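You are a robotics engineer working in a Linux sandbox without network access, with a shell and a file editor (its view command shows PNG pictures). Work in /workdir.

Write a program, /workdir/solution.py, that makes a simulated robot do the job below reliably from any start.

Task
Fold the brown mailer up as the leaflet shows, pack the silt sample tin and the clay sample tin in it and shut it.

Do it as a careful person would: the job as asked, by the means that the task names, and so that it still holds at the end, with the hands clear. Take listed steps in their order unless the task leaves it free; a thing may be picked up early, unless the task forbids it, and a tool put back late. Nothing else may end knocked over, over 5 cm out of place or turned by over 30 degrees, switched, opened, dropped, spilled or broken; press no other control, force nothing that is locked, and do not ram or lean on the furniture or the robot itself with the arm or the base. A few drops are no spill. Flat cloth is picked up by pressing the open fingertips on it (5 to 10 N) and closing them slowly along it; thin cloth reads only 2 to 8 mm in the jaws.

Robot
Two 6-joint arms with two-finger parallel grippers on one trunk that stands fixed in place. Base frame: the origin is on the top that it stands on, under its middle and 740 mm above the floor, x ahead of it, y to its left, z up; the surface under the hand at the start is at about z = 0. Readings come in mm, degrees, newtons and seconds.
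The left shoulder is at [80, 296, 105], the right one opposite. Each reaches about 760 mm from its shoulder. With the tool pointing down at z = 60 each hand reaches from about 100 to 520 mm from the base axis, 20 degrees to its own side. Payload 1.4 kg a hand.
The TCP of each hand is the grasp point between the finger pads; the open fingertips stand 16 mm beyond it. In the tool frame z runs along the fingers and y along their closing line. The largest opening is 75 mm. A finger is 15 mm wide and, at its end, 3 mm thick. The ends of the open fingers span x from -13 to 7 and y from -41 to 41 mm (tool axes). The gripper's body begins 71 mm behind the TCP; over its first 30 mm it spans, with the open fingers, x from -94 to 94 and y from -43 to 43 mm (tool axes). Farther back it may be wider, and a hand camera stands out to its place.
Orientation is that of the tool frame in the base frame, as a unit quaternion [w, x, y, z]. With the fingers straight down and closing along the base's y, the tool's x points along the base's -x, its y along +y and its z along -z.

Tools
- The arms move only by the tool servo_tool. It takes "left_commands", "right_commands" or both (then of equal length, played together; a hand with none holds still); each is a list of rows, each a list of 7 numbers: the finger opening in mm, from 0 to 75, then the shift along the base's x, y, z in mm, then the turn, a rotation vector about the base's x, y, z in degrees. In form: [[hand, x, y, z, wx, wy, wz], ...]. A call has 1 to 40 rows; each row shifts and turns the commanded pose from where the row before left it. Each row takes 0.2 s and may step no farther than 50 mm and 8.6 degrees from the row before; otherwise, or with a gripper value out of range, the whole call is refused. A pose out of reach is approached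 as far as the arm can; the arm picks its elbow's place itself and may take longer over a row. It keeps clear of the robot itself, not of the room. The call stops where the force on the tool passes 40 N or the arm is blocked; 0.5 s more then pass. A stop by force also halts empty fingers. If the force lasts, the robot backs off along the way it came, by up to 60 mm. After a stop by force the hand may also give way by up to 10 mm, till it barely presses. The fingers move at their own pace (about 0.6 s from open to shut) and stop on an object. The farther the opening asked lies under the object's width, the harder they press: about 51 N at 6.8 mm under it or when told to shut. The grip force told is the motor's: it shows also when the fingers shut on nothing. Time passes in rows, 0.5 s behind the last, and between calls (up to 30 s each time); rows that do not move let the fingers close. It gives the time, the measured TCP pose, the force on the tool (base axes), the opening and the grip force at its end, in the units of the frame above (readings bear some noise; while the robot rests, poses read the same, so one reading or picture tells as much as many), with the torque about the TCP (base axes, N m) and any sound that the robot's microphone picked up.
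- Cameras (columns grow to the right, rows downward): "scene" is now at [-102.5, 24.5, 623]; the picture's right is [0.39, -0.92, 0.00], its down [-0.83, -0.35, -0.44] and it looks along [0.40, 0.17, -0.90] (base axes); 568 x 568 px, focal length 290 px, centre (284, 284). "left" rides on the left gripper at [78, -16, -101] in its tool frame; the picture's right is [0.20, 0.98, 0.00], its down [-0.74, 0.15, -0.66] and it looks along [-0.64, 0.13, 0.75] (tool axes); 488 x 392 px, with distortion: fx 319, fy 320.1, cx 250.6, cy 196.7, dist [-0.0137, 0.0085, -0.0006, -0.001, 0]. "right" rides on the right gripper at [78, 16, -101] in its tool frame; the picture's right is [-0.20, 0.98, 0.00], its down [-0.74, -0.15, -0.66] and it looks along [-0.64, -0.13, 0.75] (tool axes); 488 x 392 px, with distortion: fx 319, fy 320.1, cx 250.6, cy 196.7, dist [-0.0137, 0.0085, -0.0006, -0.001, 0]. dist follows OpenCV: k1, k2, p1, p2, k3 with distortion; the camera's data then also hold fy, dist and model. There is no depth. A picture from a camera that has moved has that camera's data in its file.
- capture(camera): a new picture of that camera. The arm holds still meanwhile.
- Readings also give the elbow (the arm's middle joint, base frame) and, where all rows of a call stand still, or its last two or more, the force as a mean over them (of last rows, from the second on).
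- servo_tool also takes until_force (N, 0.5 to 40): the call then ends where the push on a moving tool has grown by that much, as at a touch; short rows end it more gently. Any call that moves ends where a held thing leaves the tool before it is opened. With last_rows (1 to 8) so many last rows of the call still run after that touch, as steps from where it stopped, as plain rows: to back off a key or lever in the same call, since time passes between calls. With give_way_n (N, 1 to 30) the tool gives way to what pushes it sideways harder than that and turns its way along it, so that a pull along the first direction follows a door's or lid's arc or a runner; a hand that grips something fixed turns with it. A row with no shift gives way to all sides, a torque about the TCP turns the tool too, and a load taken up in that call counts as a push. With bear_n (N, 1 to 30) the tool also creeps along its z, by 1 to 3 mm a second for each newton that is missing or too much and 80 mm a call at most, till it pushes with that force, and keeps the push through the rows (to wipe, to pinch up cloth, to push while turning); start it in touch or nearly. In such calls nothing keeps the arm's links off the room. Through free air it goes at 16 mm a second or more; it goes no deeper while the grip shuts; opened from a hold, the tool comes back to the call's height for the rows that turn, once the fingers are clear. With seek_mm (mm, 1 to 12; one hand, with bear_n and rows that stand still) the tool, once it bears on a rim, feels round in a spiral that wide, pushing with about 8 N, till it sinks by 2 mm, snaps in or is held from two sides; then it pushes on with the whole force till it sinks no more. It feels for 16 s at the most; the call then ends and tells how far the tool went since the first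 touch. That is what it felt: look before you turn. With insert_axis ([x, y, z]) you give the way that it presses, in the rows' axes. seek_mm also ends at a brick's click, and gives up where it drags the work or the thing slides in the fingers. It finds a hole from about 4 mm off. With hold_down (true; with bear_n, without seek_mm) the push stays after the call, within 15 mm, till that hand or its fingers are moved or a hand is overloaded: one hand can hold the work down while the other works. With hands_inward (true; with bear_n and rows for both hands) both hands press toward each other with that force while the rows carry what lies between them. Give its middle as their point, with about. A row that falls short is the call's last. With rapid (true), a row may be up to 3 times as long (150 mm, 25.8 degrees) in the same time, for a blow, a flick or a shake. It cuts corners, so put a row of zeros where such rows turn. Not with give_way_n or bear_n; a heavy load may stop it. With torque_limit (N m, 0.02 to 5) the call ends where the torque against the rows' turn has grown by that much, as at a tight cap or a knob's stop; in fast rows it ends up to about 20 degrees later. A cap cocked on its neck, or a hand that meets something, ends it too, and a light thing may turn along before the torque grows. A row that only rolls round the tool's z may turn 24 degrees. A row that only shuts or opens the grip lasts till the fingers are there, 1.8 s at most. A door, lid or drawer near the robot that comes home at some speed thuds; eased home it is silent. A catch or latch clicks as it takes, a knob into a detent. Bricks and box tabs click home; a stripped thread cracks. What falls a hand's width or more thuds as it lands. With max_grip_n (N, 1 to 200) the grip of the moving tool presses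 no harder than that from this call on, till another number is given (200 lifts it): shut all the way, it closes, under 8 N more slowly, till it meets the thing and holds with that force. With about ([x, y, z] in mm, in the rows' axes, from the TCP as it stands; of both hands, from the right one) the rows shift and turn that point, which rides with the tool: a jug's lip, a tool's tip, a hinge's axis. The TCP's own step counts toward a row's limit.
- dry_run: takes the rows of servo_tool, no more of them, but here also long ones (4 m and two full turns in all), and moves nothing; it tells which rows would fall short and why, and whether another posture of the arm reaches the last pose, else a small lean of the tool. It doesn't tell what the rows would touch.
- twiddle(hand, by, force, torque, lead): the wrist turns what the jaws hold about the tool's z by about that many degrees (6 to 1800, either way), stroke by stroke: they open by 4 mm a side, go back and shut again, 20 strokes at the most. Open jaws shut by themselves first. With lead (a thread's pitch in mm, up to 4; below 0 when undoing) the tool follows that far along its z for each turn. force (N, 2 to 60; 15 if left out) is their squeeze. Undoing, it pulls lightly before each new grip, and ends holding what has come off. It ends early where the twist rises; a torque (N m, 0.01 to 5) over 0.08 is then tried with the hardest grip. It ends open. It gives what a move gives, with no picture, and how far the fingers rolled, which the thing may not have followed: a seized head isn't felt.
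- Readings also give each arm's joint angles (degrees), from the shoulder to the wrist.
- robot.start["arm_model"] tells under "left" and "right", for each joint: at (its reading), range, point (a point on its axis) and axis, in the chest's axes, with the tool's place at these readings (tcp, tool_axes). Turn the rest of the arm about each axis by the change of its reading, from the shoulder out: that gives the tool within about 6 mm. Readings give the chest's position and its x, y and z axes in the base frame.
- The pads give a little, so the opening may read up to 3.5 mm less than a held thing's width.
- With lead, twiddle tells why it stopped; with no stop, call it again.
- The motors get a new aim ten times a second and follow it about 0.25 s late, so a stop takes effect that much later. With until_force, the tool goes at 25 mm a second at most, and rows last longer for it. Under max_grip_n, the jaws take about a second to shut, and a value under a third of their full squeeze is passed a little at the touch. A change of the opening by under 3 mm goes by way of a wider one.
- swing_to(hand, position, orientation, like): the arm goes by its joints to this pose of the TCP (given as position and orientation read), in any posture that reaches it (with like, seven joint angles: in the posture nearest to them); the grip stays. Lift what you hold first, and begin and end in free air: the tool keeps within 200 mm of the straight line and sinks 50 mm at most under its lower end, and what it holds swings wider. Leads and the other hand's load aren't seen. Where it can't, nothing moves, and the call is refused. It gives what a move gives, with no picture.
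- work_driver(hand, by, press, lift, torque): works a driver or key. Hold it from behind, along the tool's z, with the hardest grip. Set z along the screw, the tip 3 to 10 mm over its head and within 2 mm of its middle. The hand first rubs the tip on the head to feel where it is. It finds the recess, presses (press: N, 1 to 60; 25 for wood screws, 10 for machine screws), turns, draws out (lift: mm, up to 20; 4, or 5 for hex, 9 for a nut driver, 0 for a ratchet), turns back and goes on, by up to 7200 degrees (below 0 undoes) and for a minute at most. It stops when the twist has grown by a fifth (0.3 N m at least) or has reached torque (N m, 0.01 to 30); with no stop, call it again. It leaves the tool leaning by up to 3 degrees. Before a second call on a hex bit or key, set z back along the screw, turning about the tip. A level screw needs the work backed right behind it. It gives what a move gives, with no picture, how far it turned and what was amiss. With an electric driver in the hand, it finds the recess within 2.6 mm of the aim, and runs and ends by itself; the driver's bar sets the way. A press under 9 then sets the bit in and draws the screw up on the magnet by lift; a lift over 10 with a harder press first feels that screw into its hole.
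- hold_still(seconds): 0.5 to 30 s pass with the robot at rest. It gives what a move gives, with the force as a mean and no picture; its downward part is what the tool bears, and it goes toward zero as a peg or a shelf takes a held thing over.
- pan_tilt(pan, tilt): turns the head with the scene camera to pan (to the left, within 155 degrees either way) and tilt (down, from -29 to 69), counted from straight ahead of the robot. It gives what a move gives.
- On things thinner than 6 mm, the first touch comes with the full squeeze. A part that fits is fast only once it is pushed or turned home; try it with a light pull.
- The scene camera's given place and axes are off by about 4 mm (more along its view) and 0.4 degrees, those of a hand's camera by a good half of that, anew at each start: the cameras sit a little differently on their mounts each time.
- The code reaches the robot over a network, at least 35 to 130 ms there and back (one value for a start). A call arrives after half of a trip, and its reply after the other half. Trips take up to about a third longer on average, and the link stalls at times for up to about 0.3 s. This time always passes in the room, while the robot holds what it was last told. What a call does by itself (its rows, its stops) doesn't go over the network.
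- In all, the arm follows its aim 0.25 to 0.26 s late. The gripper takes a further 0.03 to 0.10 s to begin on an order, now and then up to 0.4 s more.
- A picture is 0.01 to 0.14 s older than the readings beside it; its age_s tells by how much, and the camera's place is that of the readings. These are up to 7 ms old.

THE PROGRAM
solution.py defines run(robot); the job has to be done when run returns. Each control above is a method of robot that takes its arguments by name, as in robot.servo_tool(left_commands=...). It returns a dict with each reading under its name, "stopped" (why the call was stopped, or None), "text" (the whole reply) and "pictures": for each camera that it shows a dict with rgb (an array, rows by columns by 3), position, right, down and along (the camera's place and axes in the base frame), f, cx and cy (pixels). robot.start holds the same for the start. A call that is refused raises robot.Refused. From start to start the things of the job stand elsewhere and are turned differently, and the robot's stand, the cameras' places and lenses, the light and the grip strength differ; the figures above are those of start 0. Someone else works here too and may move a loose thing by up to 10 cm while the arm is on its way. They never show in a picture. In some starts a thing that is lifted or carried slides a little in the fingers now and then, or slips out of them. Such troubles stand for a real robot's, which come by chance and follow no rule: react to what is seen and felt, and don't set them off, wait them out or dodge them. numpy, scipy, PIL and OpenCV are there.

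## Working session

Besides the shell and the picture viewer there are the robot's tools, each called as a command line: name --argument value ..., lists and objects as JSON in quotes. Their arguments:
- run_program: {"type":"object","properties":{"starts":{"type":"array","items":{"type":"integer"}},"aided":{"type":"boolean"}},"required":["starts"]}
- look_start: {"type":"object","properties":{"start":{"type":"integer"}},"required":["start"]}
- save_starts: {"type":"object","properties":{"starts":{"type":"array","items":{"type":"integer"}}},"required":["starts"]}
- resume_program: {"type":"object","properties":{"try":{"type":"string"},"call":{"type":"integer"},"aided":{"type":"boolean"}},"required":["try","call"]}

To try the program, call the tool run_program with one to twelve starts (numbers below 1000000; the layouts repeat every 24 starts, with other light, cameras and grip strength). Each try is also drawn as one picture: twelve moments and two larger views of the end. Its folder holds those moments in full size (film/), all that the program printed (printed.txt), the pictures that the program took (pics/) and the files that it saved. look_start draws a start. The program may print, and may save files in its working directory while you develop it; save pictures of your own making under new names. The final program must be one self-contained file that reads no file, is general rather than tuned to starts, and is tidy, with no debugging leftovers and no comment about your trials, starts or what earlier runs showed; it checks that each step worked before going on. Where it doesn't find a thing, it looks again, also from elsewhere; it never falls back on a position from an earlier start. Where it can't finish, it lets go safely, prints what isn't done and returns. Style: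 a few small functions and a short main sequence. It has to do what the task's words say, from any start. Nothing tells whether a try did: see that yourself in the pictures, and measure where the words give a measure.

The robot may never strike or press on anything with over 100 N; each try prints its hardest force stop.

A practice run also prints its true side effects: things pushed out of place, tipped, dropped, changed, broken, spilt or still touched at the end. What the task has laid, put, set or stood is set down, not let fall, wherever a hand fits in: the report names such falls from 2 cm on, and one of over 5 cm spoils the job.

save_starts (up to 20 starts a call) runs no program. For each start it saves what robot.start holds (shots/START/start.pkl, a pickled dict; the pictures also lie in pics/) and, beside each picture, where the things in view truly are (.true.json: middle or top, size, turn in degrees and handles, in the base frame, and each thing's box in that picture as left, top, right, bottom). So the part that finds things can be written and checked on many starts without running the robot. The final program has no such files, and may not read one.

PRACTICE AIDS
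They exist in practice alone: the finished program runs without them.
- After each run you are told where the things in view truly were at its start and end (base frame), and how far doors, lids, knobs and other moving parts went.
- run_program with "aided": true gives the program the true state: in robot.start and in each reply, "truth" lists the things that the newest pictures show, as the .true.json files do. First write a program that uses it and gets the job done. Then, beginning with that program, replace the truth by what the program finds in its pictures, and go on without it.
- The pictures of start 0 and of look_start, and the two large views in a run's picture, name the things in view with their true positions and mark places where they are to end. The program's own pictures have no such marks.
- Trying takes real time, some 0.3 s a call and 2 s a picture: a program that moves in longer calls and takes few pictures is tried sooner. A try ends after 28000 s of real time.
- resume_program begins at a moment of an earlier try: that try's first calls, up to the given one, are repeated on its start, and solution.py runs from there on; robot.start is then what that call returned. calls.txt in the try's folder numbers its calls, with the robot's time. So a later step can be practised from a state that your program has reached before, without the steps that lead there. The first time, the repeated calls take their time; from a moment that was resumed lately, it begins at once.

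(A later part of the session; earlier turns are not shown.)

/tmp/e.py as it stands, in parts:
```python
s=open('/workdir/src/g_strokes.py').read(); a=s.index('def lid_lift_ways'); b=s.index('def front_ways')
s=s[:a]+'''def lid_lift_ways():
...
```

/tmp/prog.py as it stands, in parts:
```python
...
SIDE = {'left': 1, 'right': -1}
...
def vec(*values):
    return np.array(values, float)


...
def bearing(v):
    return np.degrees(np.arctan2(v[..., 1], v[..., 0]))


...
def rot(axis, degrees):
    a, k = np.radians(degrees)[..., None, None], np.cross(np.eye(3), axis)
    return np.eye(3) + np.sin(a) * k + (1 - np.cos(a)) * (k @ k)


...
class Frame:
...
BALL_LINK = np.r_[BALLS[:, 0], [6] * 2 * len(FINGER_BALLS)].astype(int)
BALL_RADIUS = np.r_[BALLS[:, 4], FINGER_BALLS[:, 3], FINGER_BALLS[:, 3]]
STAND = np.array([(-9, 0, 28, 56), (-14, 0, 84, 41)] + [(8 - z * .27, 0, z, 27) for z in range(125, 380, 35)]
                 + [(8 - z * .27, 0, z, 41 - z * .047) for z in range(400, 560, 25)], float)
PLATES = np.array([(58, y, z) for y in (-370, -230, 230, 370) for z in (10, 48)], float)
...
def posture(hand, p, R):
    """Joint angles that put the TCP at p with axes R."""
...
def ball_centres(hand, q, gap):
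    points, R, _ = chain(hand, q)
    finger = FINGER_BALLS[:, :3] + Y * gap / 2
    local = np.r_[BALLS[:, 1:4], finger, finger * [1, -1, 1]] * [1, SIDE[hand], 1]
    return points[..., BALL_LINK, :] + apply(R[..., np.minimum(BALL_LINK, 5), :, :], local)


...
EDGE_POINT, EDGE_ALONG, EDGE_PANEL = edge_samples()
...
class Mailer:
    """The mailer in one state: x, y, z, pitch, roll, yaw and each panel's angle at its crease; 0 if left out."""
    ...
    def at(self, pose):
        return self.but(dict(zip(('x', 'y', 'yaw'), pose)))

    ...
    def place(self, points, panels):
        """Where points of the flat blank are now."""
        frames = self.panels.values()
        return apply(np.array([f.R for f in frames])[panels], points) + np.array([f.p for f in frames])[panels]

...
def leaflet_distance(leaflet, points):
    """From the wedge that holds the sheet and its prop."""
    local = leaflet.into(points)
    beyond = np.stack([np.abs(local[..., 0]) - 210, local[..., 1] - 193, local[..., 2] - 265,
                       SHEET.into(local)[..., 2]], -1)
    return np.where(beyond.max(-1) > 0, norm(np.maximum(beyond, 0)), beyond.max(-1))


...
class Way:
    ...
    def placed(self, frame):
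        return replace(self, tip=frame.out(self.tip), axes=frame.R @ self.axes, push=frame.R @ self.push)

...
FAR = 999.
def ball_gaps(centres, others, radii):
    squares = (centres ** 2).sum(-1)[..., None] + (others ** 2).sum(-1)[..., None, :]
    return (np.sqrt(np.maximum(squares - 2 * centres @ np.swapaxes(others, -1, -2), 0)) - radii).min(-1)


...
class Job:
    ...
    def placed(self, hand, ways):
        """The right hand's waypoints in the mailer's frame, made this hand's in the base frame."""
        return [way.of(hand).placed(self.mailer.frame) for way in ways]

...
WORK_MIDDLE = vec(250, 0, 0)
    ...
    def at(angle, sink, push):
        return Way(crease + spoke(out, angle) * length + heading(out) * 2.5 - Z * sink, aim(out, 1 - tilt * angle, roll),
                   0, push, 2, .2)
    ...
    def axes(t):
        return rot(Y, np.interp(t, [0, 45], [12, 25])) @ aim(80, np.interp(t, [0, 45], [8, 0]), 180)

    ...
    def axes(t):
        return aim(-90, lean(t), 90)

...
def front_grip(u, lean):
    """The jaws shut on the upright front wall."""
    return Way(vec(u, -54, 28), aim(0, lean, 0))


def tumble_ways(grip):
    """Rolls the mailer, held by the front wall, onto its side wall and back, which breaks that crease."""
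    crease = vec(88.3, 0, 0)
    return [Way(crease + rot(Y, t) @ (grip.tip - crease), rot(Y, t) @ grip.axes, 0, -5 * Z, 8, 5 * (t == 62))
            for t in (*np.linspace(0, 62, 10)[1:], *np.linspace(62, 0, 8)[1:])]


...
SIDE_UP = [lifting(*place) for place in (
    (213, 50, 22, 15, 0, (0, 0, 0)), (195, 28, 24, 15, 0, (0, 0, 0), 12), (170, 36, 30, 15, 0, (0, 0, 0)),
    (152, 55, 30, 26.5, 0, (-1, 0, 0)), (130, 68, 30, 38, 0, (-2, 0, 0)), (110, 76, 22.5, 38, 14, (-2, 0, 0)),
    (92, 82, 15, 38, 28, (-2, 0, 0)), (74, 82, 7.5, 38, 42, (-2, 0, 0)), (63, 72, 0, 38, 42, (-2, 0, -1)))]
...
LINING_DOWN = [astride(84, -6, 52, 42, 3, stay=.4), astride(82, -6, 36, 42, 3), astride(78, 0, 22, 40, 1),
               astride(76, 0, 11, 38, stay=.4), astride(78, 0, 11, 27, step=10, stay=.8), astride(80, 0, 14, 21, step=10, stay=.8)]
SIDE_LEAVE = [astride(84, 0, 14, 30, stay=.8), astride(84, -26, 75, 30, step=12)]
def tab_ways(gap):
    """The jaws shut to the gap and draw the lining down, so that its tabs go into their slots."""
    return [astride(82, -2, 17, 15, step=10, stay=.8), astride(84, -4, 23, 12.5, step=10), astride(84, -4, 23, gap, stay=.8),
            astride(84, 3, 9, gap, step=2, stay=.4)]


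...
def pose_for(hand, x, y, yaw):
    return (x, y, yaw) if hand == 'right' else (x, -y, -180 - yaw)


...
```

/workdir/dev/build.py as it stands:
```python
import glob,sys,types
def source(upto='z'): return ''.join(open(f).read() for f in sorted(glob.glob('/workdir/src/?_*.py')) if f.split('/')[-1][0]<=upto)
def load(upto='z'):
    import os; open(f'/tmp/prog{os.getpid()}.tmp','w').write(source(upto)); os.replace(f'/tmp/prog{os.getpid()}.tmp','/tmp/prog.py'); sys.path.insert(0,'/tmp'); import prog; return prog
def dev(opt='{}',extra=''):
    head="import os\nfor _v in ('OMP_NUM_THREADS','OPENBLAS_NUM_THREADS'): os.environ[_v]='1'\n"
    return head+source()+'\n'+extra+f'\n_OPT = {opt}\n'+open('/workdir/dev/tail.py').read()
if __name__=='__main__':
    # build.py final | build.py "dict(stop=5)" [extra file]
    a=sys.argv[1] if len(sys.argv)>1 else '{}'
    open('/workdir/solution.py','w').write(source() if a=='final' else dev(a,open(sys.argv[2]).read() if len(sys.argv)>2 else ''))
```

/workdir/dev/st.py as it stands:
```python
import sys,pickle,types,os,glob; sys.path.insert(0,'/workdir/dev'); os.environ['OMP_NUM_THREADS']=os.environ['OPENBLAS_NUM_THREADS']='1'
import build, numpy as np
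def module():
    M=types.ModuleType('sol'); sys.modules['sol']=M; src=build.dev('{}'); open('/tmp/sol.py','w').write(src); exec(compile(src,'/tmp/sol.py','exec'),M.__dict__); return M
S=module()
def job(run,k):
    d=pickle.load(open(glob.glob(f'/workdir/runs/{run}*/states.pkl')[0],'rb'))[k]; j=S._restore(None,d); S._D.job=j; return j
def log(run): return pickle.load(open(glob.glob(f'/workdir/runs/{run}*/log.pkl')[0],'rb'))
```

View /tmp/m.png

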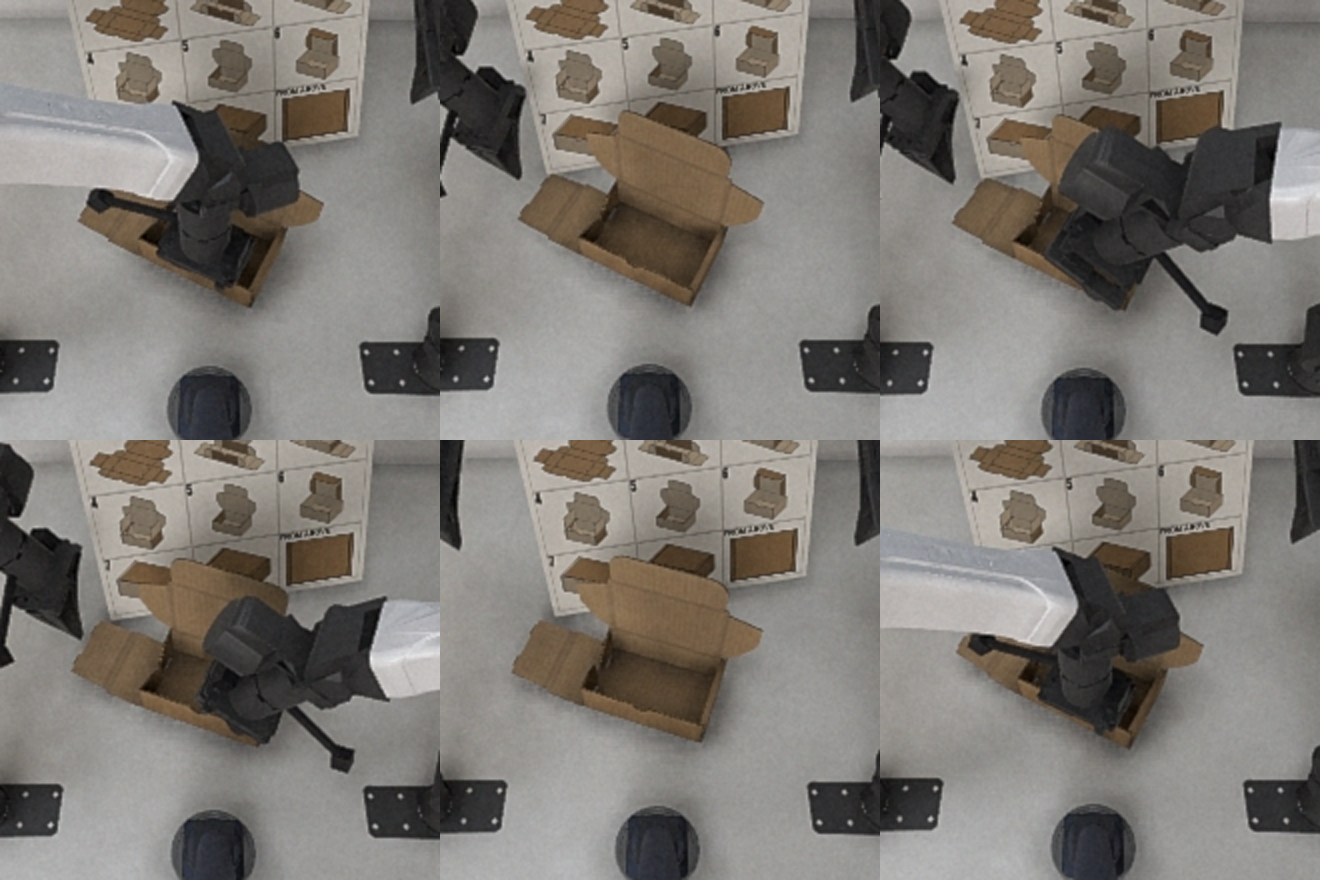

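```bash
cd /workdir/dev; cat > tt.py <<'EOF'
import st, numpy as np, json, glob
S=st.S; from sol import *
P={}
for k in range(24):
    for f in glob.glob(f'/workdir/shots/{k}/pics/000_*.true.json'):
        for t in json.load(open(f))['things']:
            if t['name']=='mailer leaflet': R=rot(Z,t['yaw']); P[k]=Frame(vec(*t['centre'][:2],0)-R@vec(0,96,0),R)
base={'front':90,'back':90}; ears={f'{h} {w} ear':90 for h in SIDE for w in ('front','back')}
cases={'lay':Mailer({}).at((102,4,-94.5)),'fwd':Mailer({'back':43}).at((225,-25,-89)),
 'earR':Mailer({**base,'back':72}).at((224,36,-92)),'earL':Mailer({**base,'back':70}).at(pose_for('left',224,36,-92)),
 'tumR':Mailer({**base,**ears}).at((225,0,-62)),'tumL':Mailer({**base,**ears}).at(pose_for('left',225,0,-62))}
print('   ',*[f'{c:>5}' for c in cases],' mid')
for k,l in P.items():
    print(f'{k:3}',*[f'{leaflet_distance(l,m.place(EDGE_POINT,EDGE_PANEL)).min():5.0f}' for m in cases.values()],f'{leaflet_distance(l,WORK_MIDDLE):5.0f}',l.p[:2].round(),round(bearing(l.R[:,0])))
job=st.job('095_start126',11); job.leaflet=None
def ease(hand,ways,pose,holder=None):
    job.mailer=job.mailer.at(pose); w=job.placed(hand,ways)
    return min(job.ease(hand,x.tip[None],x.axes[None],x.gap,alone=True)[0] for x in w)
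grip=front_grip(25,0)
for y in (-30,0,30):
  for yaw in (-54,-62,-70,-78):
    print(y,yaw,*[f"{x}: {ease('right',[grip]+tumble_ways(grip),(x,y,yaw)):3.0f}/{ease('right',SIDE_UP+LINING_DOWN+tab_ways(8)+SIDE_LEAVE,(x,y,yaw)):3.0f}/{ease('left',[front_grip(40,30)],(x,y,yaw)):3.0f} |" for x in (165,180,195,210,225,240)])
EOF
python3 tt.py
```

```text
      lay   fwd  earR  earL  tumR  tumL  mid
  0    57    65   103   126    93    44   165 [422.  88.] -80
  2    27    30   105   104    49    92   130 [ 427. -217.] -81
  5   -18   -21    54    54    43    38    80 [ 468. -154.] -51
  7    41    43   120   112    54    50   144 [415.  95.] -92
 10    82    80   150   127    67   152   189 [ 421. -245.] -100
 11    18    27    69    85    58     1   127 [404. -43.] -78
 12    56    56   133   121    52    66   158 [425. -50.] -93
 14    79    87   126   148   141    66   187 [426. 208.] -80
 15    54    52   127   112    45    90   156 [ 412. -149.] -95
 16    52    59   118   131    68    49   158 [423.  60.] -86
 17    58    56   120    94    38   115   166 [ 401. -171.] -103
 18    53    53   130   118    49    64   156 [426.  27.] -93
 20    49    57   109   126    73    43   156 [419.  73.] -84
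 21   -66   -64   -13   -13   -15   -10    22 [ 442. -131.] -34
 22   -63   -56    -5    -4    -5   -16    23 [ 419. -134.] -45
 23    48    53   123   123    53    53   153 [421.  41.] -90
-30 -54 165: -37/ -7/  1 | 180: -42/  5/  7 | 195: -46/  8/ 15 | 210: -49/ -3/ 25 | 225: -52/-14/ 36 | 240: -55/-25/ 48 |
-30 -62 165:   2/-12/ 16 | 180:  -5/ -3/ 31 | 195: -11/  8/ 41 | 210: -15/  5/ 50 | 225: -19/ -6/ 60 | 240: -23/-17/ 69 |
-30 -70 165:  25/-17/ 21 | 180:  29/ -3/ 35 | 195:  29/  5/ 50 | 210:  29/ 14/ 64 | 225:  26/  7/ 69 | 240:  21/ -3/ 69 |
-30 -78 165:  -3/-39/ 29 | 180:  14/-24/ 43 | 195:  29/ -9/ 53 | 210:  29/  6/ 57 | 225:  29/ 20/ 63 | 240:  29/ 15/ 69 |
0 -54 165:   1/ 15/ 14 | 180:  -7/ 24/ 28 | 195: -14/ 30/ 40 | 210: -20/ 23/ 48 | 225: -25/ 12/ 57 | 240: -29/  1/ 66 |
0 -62 165:  27/ 11/ 19 | 180:  29/ 21/ 33 | 195:  29/ 29/ 47 | 210:  26/ 30/ 54 | 225:  19/ 20/ 56 | 240:  12/  9/ 60 |
0 -70 165:  29/ -9/ 28 | 180:  29/  4/ 37 | 195:  29/ 17/ 37 | 210:  29/ 30/ 40 | 225:  29/ 30/ 44 | 240:  29/ 23/ 50 |
0 -78 165:  -1/-37/ 23 | 180:  16/-21/ 24 | 195:  29/ -4/ 27 | 210:  29/ 11/ 32 | 225:  29/ 25/ 40 | 240:  29/ 30/ 49 |
30 -54 165:  29/ 30/ 22 | 180:  29/ 30/ 35 | 195:  21/ 30/ 49 | 210:  13/ 30/ 46 | 225:   5/ 30/ 46 | 240:  -1/ 27/ 48 |
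30 -62 165:  29/ 24/ 32 | 180:  29/ 30/ 30 | 195:  29/ 30/ 27 | 210:  29/ 30/ 27 | 225:  29/ 30/ 30 | 240:  29/ 30/ 34 |
30 -70 165:  29/ -1/ 14 | 180:  29/ 12/ 11 | 195:  29/ 26/ 12 | 210:  29/ 30/ 15 | 225:  29/ 30/ 20 | 240:  29/ 30/ 28 |
30 -78 165:   3/-33/ -1 | 180:  19/-15/  1 | 195:  29/  1/  5 | 210:  29/ 16/ 12 | 225:  29/ 29/ 21 | 240:  29/ 30/ 32 |
```

```bash
cd /workdir/dev; sed -n 60,207p ../src/a_geometry.py
```

```text
def from_rotvec(degrees):
    return Rotation.from_rotvec(degrees, degrees=True).as_matrix()


def to_rotvec(R):
    return Rotation.from_matrix(R).as_rotvec(degrees=True)


def apply(R, v):
    return (R @ v[..., None])[..., 0]


def aim(azimuth, lean, roll):
    """Tool axes with the wrist leaning towards the azimuth; the camera is at azimuth + roll."""
    return rot(Z, azimuth) @ rot(Y, lean) @ rot(Z, roll) @ np.diag([1., -1, -1])


@dataclass
class Frame:
    p: np.ndarray
    R: np.ndarray

    def out(self, points):
        return points @ self.R.T + self.p

    def into(self, points):
        return (points - self.p) @ self.R

    def __matmul__(self, inner):
        return Frame(self.out(inner.p), self.R @ inner.R)

    def inverse(self):
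        return Frame(-self.p @ self.R, self.R.T)


def nudged(values):
    """The frame of a shift and a rotation vector."""
    return Frame(values[:3], from_rotvec(values[3:6]))


# ---------------------------------------------------------------- the arms' shape

LINKS = np.array([(20, 0, 41), (0, 0, 264), (-60, 0, 245), (0, 0, 73.5), (0, 0, 0), (44.2, 0, 166.5)])
LIMITS = np.array([(-148, -88, 28, -88, 2, -118), (173, 118, 175, 88, 178, 118)], float)
STIFFNESS = vec(250, 330, 330, 17, 17, 9)  # of the joints, N m per radian
MASSES = ((1, (0, 0, 132), 1.4), (2, (-30, 0, 122), 1.0), (3, (0, 0, 37), .45), (5, (0, 0, 20), .4),
          (5, (10, 0, 90), .7))
TIP = vec(1, 0, 14.2)  # between the fingertips, from the TCP

# Balls that cover the robot: link (6: from the TCP), middle as on the left arm, radius.
BALLS = np.array(
    [(0, 0, 0, 0, 45), (0, 12, 0, 38, 54)] + [(1, 0, 0, z, 38) for z in (50, 100, 150, 200)] + [(1, 0, 0, 264, 50)]
    + [(2, -50, 0, 10, 42)] + [(2, -60, 0, z, 33) for z in (60, 110, 160, 205)]
    + [(3, 0, 0, 0, 47), (3, -20, 0, 36, 37), (3, -66, 0, 72, 46), (4, 0, 0, -8, 32), (4, 0, 0, 30, 30)]
    + [(6, -44, 0, -102, 30)] + [(6, x, y, -72, 17) for x in (-80, -45, -10) for y in (-28, 0, 28)]
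    + [(6, 85, -17, -109, 19), (6, 55, -13, -108, 11), (6, 30, -10, -108, 11), (6, 5, -8, -108, 11)], float)
FINGER_BALLS = np.array([(1, 1, 11, 6), (-3, 2, 1, 9), (-3, 4, -14, 10), (-19, 4, -13, 9), (-5, 7, -33, 12),
                         (-28, 7, -31, 12), (-7, 11, -51, 14), (-42, 11, -49, 14)], float)
BALL_LINK = np.r_[BALLS[:, 0], [6] * 2 * len(FINGER_BALLS)].astype(int)
BALL_RADIUS = np.r_[BALLS[:, 4], FINGER_BALLS[:, 3], FINGER_BALLS[:, 3]]
STAND = np.array([(-9, 0, 28, 56), (-14, 0, 84, 41)] + [(8 - z * .27, 0, z, 27) for z in range(125, 380, 35)]
                 + [(8 - z * .27, 0, z, 41 - z * .047) for z in range(400, 560, 25)], float)
PLATES = np.array([(58, y, z) for y in (-370, -230, 230, 370) for z in (10, 48)], float)


def arm_base(hand):
    return vec(60, 300 * SIDE[hand], 0)


def chain(hand, q):
    """Places of the six joints and the TCP, the links' axes and the joints' axes, for any array of postures."""
    s, q = SIDE[hand], np.asarray(q, float) - [0, 0, 0, 0, 90, 0]
    local = np.array([-s * Z, Y, Y, Y, -s * X, -s * Z])
    R = [rot(local[0], q[..., 0])]
    for j in range(1, 6):
        R.append(R[-1] @ rot(local[j], q[..., j]))
    R = np.stack(R, -3)
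    steps = apply(R, LINKS)
    points = arm_base(hand) + 64 * Z + np.cumsum(np.insert(steps, 0, 0, axis=-2), -2)
    return points, R, apply(R, local)


def tool_frame(hand, q):
    points, R, _ = chain(hand, q)
    return Frame(points[..., 6, :], R[..., 5, :, :])


def posture(hand, p, R):
    """Joint angles that put the TCP at p with axes R."""
    s, upper, fore = SIDE[hand], norm(LINKS[1]), norm(LINKS[2])
    wrist = p - R @ LINKS[5] - arm_base(hand)
    yaw = bearing(wrist)
    R = rot(Z, -yaw) @ R
    bend = np.degrees(np.arcsin(np.clip(-R[..., 1, 2], -1, 1)))
    pitch = (np.degrees(np.arctan2(R[..., 0, 2], R[..., 2, 2])) + 45) % 360 - 45
    roll = bearing((rot(X, -bend) @ rot(Y, -pitch) @ R)[..., 0])
    r = norm(wrist[..., :2]) - 20 - 73.5 * np.sin(np.radians(pitch))
    z = wrist[..., 2] - 105 - 73.5 * np.cos(np.radians(pitch))
    stretch = (r * r + z * z - upper ** 2 - fore ** 2) / (2 * upper * fore)
    knee = np.arccos(np.clip(stretch, -1, 1))
    shoulder = np.degrees(np.arctan2(r, z) - np.arctan2(fore * np.sin(knee), upper + fore * np.cos(knee)))
    elbow = np.degrees(knee + np.arctan2(60, 245))
    return np.stack([-s * yaw, shoulder, elbow, pitch - shoulder - elbow, 90 - s * bend, -s * roll], -1)


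def spare(q):
    """How many degrees the joints keep from their limits, and from bringing the wrist over the arm's base."""
    out = np.sin(np.radians(np.cumsum(q[..., 1:4], -1) - [0, 13.8, 0])) @ [264, 252, 73.5] + 20
    return np.minimum(np.minimum(q - LIMITS[0], LIMITS[1] - q).min(-1), (out - 45) / 4)


def ball_centres(hand, q, gap):
    points, R, _ = chain(hand, q)
    finger = FINGER_BALLS[:, :3] + Y * gap / 2
    local = np.r_[BALLS[:, 1:4], finger, finger * [1, -1, 1]] * [1, SIDE[hand], 1]
    return points[..., BALL_LINK, :] + apply(R[..., np.minimum(BALL_LINK, 5), :, :], local)


def weight_torques(hand, q):
    points, R, axes = chain(hand, q)
    torques = np.zeros(np.shape(q))
    for link, middle, mass in MASSES:
        lever = (points[..., link, :] + R[..., link, :, :] @ middle)[..., None, :] - points[..., :6, :]
        torques += (np.cross(lever, -Z * mass * 9.81e-3) * axes).sum(-1) * (np.arange(6) <= link)
    return torques


# An arm's errors: joint offsets (6), sag per N m (4), shift and tilt of its base (5), its camera's mount (6).
ARM_ERROR_MEAN = np.r_[[0] * 6, .1, .1, .6, .6, [0] * 11]
ARM_ERROR_SPREAD = np.r_[[3] * 6, .1, .1, .3, .5, 8, 8, 8, 1, 1, 2, 2, 2, .3, .3, .3]
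ARM_HEIGHT_ERROR = np.eye(21)[12]
HEAD_ERROR_SPREAD = vec(3, 3, 5, .4, .4, .4)


def joint_errors(hand, q, errors):
    return errors[:6] + np.r_[0, errors[6:10], 0] * weight_torques(hand, q)


def stand_error(hand, errors):
    return nudged(np.r_[arm_base(hand) + errors[10:13], errors[13:15], 0]) @ Frame(-arm_base(hand), np.eye(3))


def true_tool(hand, reading, errors):
    """Where the tool truly is when it reads so."""
    q = posture(hand, reading.p, reading.R)
    return stand_error(hand, errors) @ tool_frame(hand, q + joint_errors(hand, q, errors))
```

```bash
cd /workdir/dev; cat > tt.py <<'EOF'
import st, numpy as np, json, glob
S=st.S; from sol import *
def show(run,ns,hand):
    L={e['n']:e for e in st.log(run)}
    for n in ns:
        e=L[n]; s=e['state']; q=np.array(s[hand+'_joint angles'])[[0,1,3,4,5,6]]
        sent=Frame(*e['sent'][hand]); qs=posture(hand,sent.p,sent.R)
        out=[]
        for qq in (q,qs):
            c=ball_centres(hand,qq,s[hand+'_finger_gap']); inner=BALL_LINK<=1
            parts=dict(arm=np.where(BALL_LINK>=3,ball_gaps(c,c[inner],BALL_RADIUS[inner]),FAR),plate=np.where(BALL_LINK>=3,ball_gaps(c,PLATES,44),FAR),stand=np.where(BALL_LINK>0,ball_gaps(c,STAND[:,:3],STAND[:,3]),FAR))
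            out.append({k:(round((v-BALL_RADIUS).min()),int((v-BALL_RADIUS).argmin())) for k,v in parts.items()})
        print(run,n,e['name'],e['where'][:25],'q',q,np.round(s[hand+'_position']),out[0],'\n      sent',qs.round(1),sent.p.round(),out[1])
show('095_start125',[80,81,82,91,92,93,103,104,114,115,116],'left')
show('095_start123',[636,637,638,639,640,641,642,643,644],'right')
show('091_start104',[221,222],'left')
EOF
python3 tt.py; grep -h "blocked" ../runs/095_*/trace.txt | cut -c1-200 | head -20
```

```text
095_start125 80 capture picture<picture<pick_up<m q [ 84.1 -14.4 128.8  63.9  91.1  92.4] [41. 86. 73.] {'arm': (81, 38), 'plate': (54, 34), 'stand': (15, 27)} 
      sent [ 84.1 -14.1 128.5  64.   91.2  92.7] [41. 84. 74.] {'arm': (82, 38), 'plate': (55, 34), 'stand': (13, 27)}
095_start125 81 servo_tool pick_up<move_aside<clear_ q [ 84.4 -12.7 133.   58.   91.1  92.7] [40. 84. 50.] {'arm': (81, 38), 'plate': (46, 36), 'stand': (10, 39)} 
      sent [ 84.2 -12.2 132.9  57.7  91.2  92.8] [41. 82. 49.] {'arm': (83, 38), 'plate': (47, 36), 'stand': (10, 39)}
095_start125 82 servo_tool pick_up<move_aside<clear_ q [ 84.5 -10.9 136.6  52.5  91.1  92.9] [40. 83. 29.] {'arm': (84, 38), 'plate': (39, 38), 'stand': (8, 41)} 
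      sent [ 84.2  -8.9 138.9  48.5  91.2  92.8] [41. 83. 14.] {'arm': (88, 38), 'plate': (36, 38), 'stand': (7, 41)}
095_start125 91 capture picture<picture<pick_up<m q [ 84.4 -14.  128.3  64.   91.1  92.8] [40. 84. 74.] {'arm': (83, 38), 'plate': (56, 34), 'stand': (13, 27)} 
      sent [ 84.1 -13.8 128.3  63.9  91.2  92.7] [41. 83. 74.] {'arm': (83, 38), 'plate': (56, 34), 'stand': (12, 27)}
095_start125 92 servo_tool pick_up<move_aside<clear_ q [ 84.3 -12.5 132.8  58.1  91.1  92.9] [40. 84. 50.] {'arm': (82, 38), 'plate': (47, 36), 'stand': (10, 39)} 
      sent [ 84.2 -12.2 132.9  57.7  91.2  92.8] [41. 82. 49.] {'arm': (83, 38), 'plate': (47, 36), 'stand': (10, 39)}
095_start125 93 servo_tool pick_up<move_aside<clear_ q [ 84.5 -10.8 136.1  53.2  91.1  93. ] [40. 83. 31.] {'arm': (84, 38), 'plate': (40, 38), 'stand': (8, 40)} 
      sent [ 84.2  -8.9 138.9  48.5  91.2  92.8] [41. 83. 14.] {'arm': (88, 38), 'plate': (36, 38), 'stand': (7, 41)}
095_start125 103 servo_tool pick_up<move_aside<clear_ q [ 83.9 -12.  132.8  57.7  91.1  92.2] [42. 82. 48.] {'arm': (83, 38), 'plate': (47, 36), 'stand': (10, 39)} 
      sent [ 84.2 -12.2 132.9  57.7  91.2  92.8] [41. 82. 49.] {'arm': (83, 38), 'plate': (47, 36), 'stand': (10, 39)}
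095_start125 104 servo_tool pick_up<move_aside<clear_ q [ 84.1  -9.9 137.6  50.8  91.1  92.4] [41. 83. 22.] {'arm': (85, 38), 'plate': (37, 38), 'stand': (8, 41)} 
      sent [ 84.2  -8.9 138.9  48.5  91.2  92.8] [41. 83. 14.] {'arm': (88, 38), 'plate': (36, 38), 'stand': (7, 41)}
095_start125 114 servo_tool pick_up<move_aside<clear_ q [ 83.9 -12.4 132.8  57.9  91.1  92.3] [42. 83. 50.] {'arm': (82, 38), 'plate': (47, 36), 'stand': (10, 39)} 
      sent [ 84.2 -12.2 132.9  57.7  91.2  92.8] [41. 82. 49.] {'arm': (83, 38), 'plate': (47, 36), 'stand': (10, 39)}
095_start125 115 servo_tool pick_up<move_aside<clear_ q [ 83.8  -9.7 138.7  49.5  91.1  92.4] [42. 85. 17.] {'arm': (85, 38), 'plate': (35, 38), 'stand': (9, 41)} 
      sent [ 84.2  -8.9 138.9  48.5  91.2  92.8] [41. 83. 14.] {'arm': (88, 38), 'plate': (36, 38), 'stand': (7, 41)}
095_start125 116 servo_tool pick_up<move_aside<clear_ q [ 83.8 -11.1 134.8  54.7  90.9  92.1] [42. 82. 38.] {'arm': (99, 38), 'plate': (58, 38), 'stand': (12, 27)} 
      sent [ 84.2 -11.4 134.7  55.1  91.2  92.8] [41. 83. 39.] {'arm': (98, 38), 'plate': (57, 38), 'stand': (12, 27)}
095_start123 636 capture picture<picture<pick_up<m q [-10.2 -16.9 132.2  77.2  94.1 -31.3] [ 154. -352.   83.] {'arm': (10, 41), 'plate': (49, 39), 'stand': (226, 6)} 
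      sent [-10.1 -16.7 132.2  77.3  94.4 -30.7] [ 154. -352.   83.] {'arm': (10, 41), 'plate': (48, 39), 'stand': (227, 6)}
095_start123 637 servo_tool pick_up<move_aside<pack_t q [-10.9 -16.5 137.4  71.6  94.3 -31.5] [ 149. -353.   60.] {'arm': (9, 43), 'plate': (41, 39), 'stand': (227, 6)} 
      sent [-10.8 -16.1 137.6  71.3  94.5 -31.4] [ 149. -354.   58.] {'arm': (9, 43), 'plate': (40, 39), 'stand': (228, 6)}
095_start123 638 servo_tool pick_up<move_aside<pack_t q [-11.8 -14.6 144.5  62.8  94.3 -32.1] [ 142. -354.   25.] {'arm': (8, 27), 'plate': (35, 39), 'stand': (230, 6)} 
      sent [-11.8 -14.1 144.6  62.1  94.6 -32.4] [ 143. -355.   24.] {'arm': (8, 27), 'plate': (34, 39), 'stand': (231, 6)}
095_start123 639 servo_tool pick_up<move_aside<pack_t q [-12.3 -15.6 142.3  65.8  94.3 -32.8] [ 144. -356.   37.] {'arm': (12, 27), 'plate': (34, 39), 'stand': (228, 6)} 
      sent [-11.8 -16.7 140.3  69.1  94.6 -32.4] [ 143. -355.   49.] {'arm': (12, 45), 'plate': (32, 39), 'stand': (225, 6)}
095_start123 640 servo_tool withdraw<persist q [-12.3 -14.4 144.3  62.6  94.4 -32.9] [ 143. -356.   25.] {'arm': (9, 27), 'plate': (32, 39), 'stand': (230, 6)} 
      sent [-12.2 -14.  144.4  62.   94.3 -32.6] [ 144. -355.   24.] {'arm': (8, 27), 'plate': (33, 39), 'stand': (231, 6)}
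095_start123 641 servo_tool let_go<withdraw<persist q [-11.7 -18.4 130.2  80.7  94.3 -32.7] [ 149. -355.   96.] {'arm': (14, 40), 'plate': (45, 39), 'stand': (222, 6)} 
      sent [-11.6 -18.2 130.3  80.5  94.3 -32.1] [ 149. -355.   95.] {'arm': (14, 40), 'plate': (45, 39), 'stand': (223, 6)}
095_start123 642 dry_run first_blocked<travel<park q [-11.7 -18.4 130.2  80.7  94.3 -32.7] [ 149. -355.   96.] {'arm': (14, 40), 'plate': (45, 39), 'stand': (222, 6)} 
      sent [-11.6 -18.2 130.3  80.5  94.3 -32.1] [ 149. -355.   95.] {'arm': (14, 40), 'plate': (45, 39), 'stand': (223, 6)}
095_start123 643 servo_tool travel<park<withdraw<pers q [ 12.4 -15.1  94.8  73.3  90.6  -0.1] [ 306. -248.  229.] {'arm': (94, 27), 'plate': (207, 27), 'stand': (238, 2)} 
      sent [ 12. -15.  95.  72.  90.  -0.] [ 311. -247.  229.] {'arm': (97, 27), 'plate': (207, 27), 'stand': (238, 2)}
095_start123 644 swing_to realign<park<withdraw<per q [ 12.1 -15.   95.1  72.5  90.3  -0.1] [ 309. -248.  228.] {'arm': (95, 27), 'plate': (206, 27), 'stand': (238, 2)} 
      sent [ 12. -15.  95.  72.  90.  -0.] [ 311. -247.  229.] {'arm': (97, 27), 'plate': (207, 27), 'stand': (238, 2)}
091_start104 221 servo_tool land<push_blank<lay_blank q [ 90.3  35.4  84.4  40.6  63.7 -44.6] [  12. -165.   17.] {'arm': (155, 12), 'plate': (7, 26), 'stand': (63, 27)} 
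      sent [ 90.6  35.3  84.8  39.6  64.1 -44.4] [  11. -166.   16.] {'arm': (155, 12), 'plate': (6, 26), 'stand': (62, 27)}
091_start104 222 servo_tool push_blank<lay_blank<pers q [ 88.4  20.5 109.5  25.9  62.3 -46.7] [  22. -109.   13.] {'arm': (155, 12), 'plate': (55, 23), 'stand': (18, 24)} 
      sent [ 88.3  19.6 111.1  33.6  63.7 -46.1] [ 25. -69.   3.] {'arm': (155, 12), 'plate': (66, 20), 'stand': (-2, 24)}
116   blocked left [ 93.   29.   82.   44.   76.9 -36.6] goal [ 94.9  30.5  81.4  42.8  77.5 -38.7] travel<reach<push_blank<lay_blank<persist
```

```bash
cd /workdir; wc -l src/*.py; cat src/e_room.py
```

```text
  207 src/a_geometry.py
  105 src/b_things.py
  267 src/c_vision.py
  215 src/d_rig.py
  217 src/e_room.py
  463 src/f_blank.py
  243 src/g_strokes.py
  360 src/h_steps.py
 2077 total
# ---------------------------------------------------------------- moving about

# Room to keep from the arm's own body, the other arm, the mailer, the table, the tins, the leaflet and the walls.
ROOM_IN_TRANSIT = vec(24, 18, 15, 20, 15, 25, 15)
HARDNESS = vec(2, 2, 1, 1, 1, 1, 2)
ROOM_AT_WORK = vec(6, 8, 3, 5, 8, 12, 3)
PARK, READY = vec(12, -15, 95, 72, 90, 0), vec(20, -28, 112, 70, 90, 0)
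IS_FINGER = np.arange(len(BALL_LINK)) >= len(BALLS)
ELBOW_CORNERS = 38 * np.isin(BALL_RADIUS, (50, 42))  # how much farther than its balls the elbow may touch a wall
HEADROOM = 560
FAR = 999.


def ball_gaps(centres, others, radii):
    squares = (centres ** 2).sum(-1)[..., None] + (others ** 2).sum(-1)[..., None, :]
    return (np.sqrt(np.maximum(squares - 2 * centres @ np.swapaxes(others, -1, -2), 0)) - radii).min(-1)


def body_gaps(centres):
    inner = BALL_LINK <= 1
    near = np.minimum(ball_gaps(centres, centres[..., inner, :], BALL_RADIUS[inner]), ball_gaps(centres, PLATES, 44))
    return np.minimum(np.where(BALL_LINK >= 3, near, FAR), ball_gaps(centres, STAND[:, :3], STAND[:, 3]))


def outwards(hand, points):
    """How far the points are to the hand's side, and half ahead of it."""
    return points @ heading(SIDE[hand] * vec(90, 45)).T


def cheapest_path(nodes, intrusion, tests):
    """From the first posture to the second; legs are tested as they come into question. Also its worst intrusion."""
    lengths = (np.abs(nodes[:, None] - nodes) * [8, 8, 6, 4, 4, 3]).max(2)
    costs, tested = lengths + 60, np.full(lengths.shape, np.nan)
    while True:
        spent = np.isfinite(tested).sum() > tests
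        before, path = dijkstra(costs + spent * 1e6 * np.isnan(tested), indices=0, return_predecessors=True)[1], [1]
        while path[0]:
            path.insert(0, before[path[0]])
        untested = [(a, b) for a, b in zip(path, path[1:]) if np.isnan(tested[a, b])]
        if not untested:
            return tested[path[:-1], path[1:]].max(), nodes[path]
        for a, b in untested:
            tested[a, b] = intrusion(np.linspace(nodes[a], nodes[b], int(lengths[a, b] / 16) + 3)).max()
            costs[a, b] += 150 * tested[a, b]


class Job:
    """What is known of the things on the table, and the motions that keep clear of them."""

    def __init__(self, robot):
        self.rig = Rig(robot)
        self.mailer = self.leaflet = self.leaflet_home = self.table = None
        self.tins = []
        self.span = dict.fromkeys(SIDE, (497, 535))  # how far to each side, and half ahead of it, there is surely no wall
        self.sightings, self.lies, self.barred = [], [], []
        self.clicks_before = {}
        self.trail = dict.fromkeys(SIDE, PARK[None])  # postures that each arm has lately come through
        self.random = np.random.default_rng(0)

    def gaps(self, hand, q, opening, alone=False):
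        """The centres of the arm's balls, and how far each ball is from each kind of obstacle.

        Alone, the other arm counts as parked and the mailer as flat."""
        other = OTHER[hand], PARK if alone else self.rig.q(OTHER[hand]), self.rig.gap[OTHER[hand]]
        read, true = ball_centres(hand, q, opening), self.rig.centres(hand, q, opening)
        gaps = np.full((*true.shape[:-1], 7), FAR)
        gaps[..., 0] = np.minimum(body_gaps(read), body_gaps(true) + 5)
        gaps[..., 1] = np.minimum(ball_gaps(read, ball_centres(*other), BALL_RADIUS),
                                  ball_gaps(true, self.rig.centres(*other), BALL_RADIUS) + 5)
        if self.mailer and not alone:
            gaps[..., 2] = self.mailer.distance(true)
        gaps[..., 3] = true[..., 2]
        if self.tins:
            gaps[..., 4] = ball_gaps(true, np.array(self.tins) + Z * 8, TIN_RADIUS + 2)
        if self.leaflet:
            gaps[..., 5] = leaflet_distance(self.leaflet, true)
        gaps[..., 6] = np.minimum((self.span[hand] - outwards(hand, true)).min(-1) - ELBOW_CORNERS, HEADROOM - true[..., 2])
        gaps[..., BALL_LINK == 0, :] = FAR
        return true, gaps - BALL_RADIUS[:, None]

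    def ease(self, hand, tips, axes, opening=0, alone=False):
        """How much room the arm has to spare at these places; the fingers may touch what they work on."""
        q = self.rig.posture_for(hand, tips, axes)
        ease = 3 * spare(q) - 6
        reached = ease > 0
        if reached.any():
            gaps = self.gaps(hand, q[reached], opening, alone)[1] - ROOM_AT_WORK
            gaps[:, IS_FINGER, 2:5] = FAR
            ease[reached] = np.minimum(ease[reached], gaps.min((1, 2)))
        return ease

    def best_of(self, options, alone=False):
        """Of options (hand, cost, equally many waypoints), the hand and waypoints with most room; None if none fits."""
        scored = []
        for hand in {option[0] for option in options}:
            own = [option for option in options if option[0] == hand]
            tips, axes = (np.array([[getattr(way, part) for way in ways] for *_, ways in own]) for part in ('tip', 'axes'))
            ease = self.ease(hand, tips, axes, own[0][2][0].gap, alone).min(1)
            scored += [(min(room, 25) - cost, hand, ways) for room, (_, cost, ways) in zip(ease, own) if room > 0]
        return max(scored, key=lambda s: s[0])[1:] if scored else None

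    def vias(self, hand, start, goal, count):
        """Postures through which the arm might get round things."""
        vias = []
        for q in (start, goal):
            tool = tool_frame(hand, q)
            shifts = (Z * 45, Z * 100, tool.R[:, 2] * -60, *heading(np.arange(0, 360, 60)) * 90 + Z * 30)
            vias += [posture(hand, tool.p + shift, tool.R) for shift in shifts]
            vias += [np.r_[READY[:4], q[4:]]]
        for along in (0, .5, 1):
            q = start + along * (goal - start)
            vias += [q + (READY - q) * [0, back, back, back, 0, 0] for back in (.3, .6, 1)]
        q = start + self.random.uniform(-.5, 1.5, (count, 1)).clip(0, 1) * (goal - start)
        far = self.random.random((count, 1)) ** 2
        q += (READY - q) * far * self.random.random((count, 6))
        vias = np.r_[vias, q + self.random.normal(size=(count, 6)) * [18, 12, 12, 20, 20, 30] * (.3 + far)]
        limit = np.maximum(np.abs(tool_frame(hand, np.array([start, goal])).p).max(0) + 20, (400, 400, 380))
        return vias[(spare(vias) > 4) & (np.abs(tool_frame(hand, vias).p) < limit).all(1)]

    def route(self, hand, goal, opening, blocked):
        """The postures of a short way to the goal that keeps clear of everything, and of the blocked postures."""
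        start = self.rig.q(hand)
        end_centres, end_gaps = self.gaps(hand, np.array([start, goal]), opening)

        def intrusion(q):
            centres, gaps = self.gaps(hand, q, opening)
            away = norm(centres[:, None] - end_centres)[..., None]
            wanted = np.minimum(ROOM_IN_TRANSIT, (end_gaps - 1.5 + .15 * away).min(1))
            return np.max([((wanted - gaps) * HARDNESS).max((1, 2)), 5 * (min(4, spare(start), spare(goal)) - spare(q)),
                           *(16 - np.abs(q - other).max(1) for other in blocked)], 0).clip(0)
        worst, path = FAR, np.array([start, goal])
        for count in (40, 80, 160, 240, 320):
            near = self.random.choice(path, count // 2) + self.random.normal(0, 6, (count // 2, 6))
            vias = np.r_[path[1:-1], near, self.vias(hand, start, goal, count)]
            found = cheapest_path(np.r_[[start, goal], vias[intrusion(vias) < 3]], intrusion, 3 * count)
            worst, path = min((worst, path), found, key=lambda f: f[0])
            if worst < 3:
                return path
        back = cheapest_path(np.r_[[start, goal, PARK], self.trail[hand]], intrusion, 200)
        worst, path = min((worst, path), back, key=lambda f: f[0])
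        return path if worst < 12 else None

    def travel(self, hand, goal, gap=None):
        gap = self.rig.gap[hand] if gap is None else gap
        opening, blocked = max(gap, self.rig.opening(hand)), []
        while spare(goal) > -2 and len(blocked) < 4:
            path = self.route(hand, goal, opening, blocked)
            if path is None:
                break
            rows = joint_rows(hand, path, gap, lambda q: self.gaps(hand, q, opening)[1][..., HARDNESS > 1].min((1, 2)) < 26)
            blocked.append(self.rig.first_blocked(hand, rows))
            if blocked[-1] is None:
                self.trail[hand] = np.r_[path[::-1], self.trail[hand]][:20]
                return self.rig.play({hand: rows})
        raise NoWay(f'no free way is found for the {hand} arm')

    def reach(self, hand, way):
        self.travel(hand, self.rig.posture_for(hand, way.tip, way.axes), way.gap)

    def park(self, *hands):
        for hand in hands:
            places = np.array([PARK, READY, READY + [-15, -12, 10, 0, 0, 0]])
            room = np.minimum(self.gaps(hand, places, 75)[1].min((1, 2)), 40)
            goal = places[room.argmax()]
            if np.abs(goal - self.rig.q(hand)).max() > 1:
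                self.travel(hand, goal)
            self.rig.realign(hand)

    def picture(self, camera):
        return self.rig.picture(camera, self.leaflet)[0]

    def look(self, **angles):
        """Finds where the mailer is now, and which of the given angles each named panel is at."""
        picture = self.picture('scene')

        def fitted(mailer):
            for name, tried in angles.items():
                mailer = search_angle(picture, mailer, name, tried)
            free = {'x': 10, 'y': 10, 'yaw': 5, **({'back': 4} if mailer['back'] > 10 else {})}
            return fit_outline(picture, mailer, free, (6, 4, 3, 2))
        mailer, _, share = fitted(self.mailer)
        if share < .7:
            other, _, other_share = fitted(search_pose(picture, self.mailer, 150, range(-40, 41, 5)))
            if other_share > share + .15 and agreement(picture, other)[0] > agreement(picture, mailer)[0]:
                mailer, share = other, other_share
        if share < .5:
            raise Trouble('the mailer is not made out')
        self.mailer = mailer if 'back' in angles else mailer.but({'back': self.mailer['back']})
        return share

    def placed(self, hand, ways):
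        """The right hand's waypoints in the mailer's frame, made this hand's in the base frame."""
        return [way.of(hand).placed(self.mailer.frame) for way in ways]

    def approach(self, hand, way):
        """Reaches a waypoint in the mailer's frame, and goes after the mailer if it is then seen elsewhere."""
        for _ in range(4):
            aimed, = self.placed(hand, [way])
            self.reach(hand, aimed)
            self.look()
            if norm(self.placed(hand, [way])[0].tip - aimed.tip) < 6:
                return
        raise Trouble('the mailer is not seen to stay in one place')

    def stroke(self, hand, ways, shift=0, **options):
        self.rig.follow(hand, [way.moved(shift) for way in self.placed(hand, ways)], **options)

    def lift(self, hand, height=45):
        here = self.rig.here(hand)
        self.rig.follow(hand, [here.moved(Z * 5, step=15), here.moved(Z * height, step=25)])

    def let_go(self, hand, gap=40):
        here = self.rig.here(hand)
        self.rig.follow(hand, [replace(here, step=15), replace(here, gap=gap, stay=.4),
                               here.moved(Z * 40 - here.axes[:, 2] * 30, gap=gap, step=15)])
```

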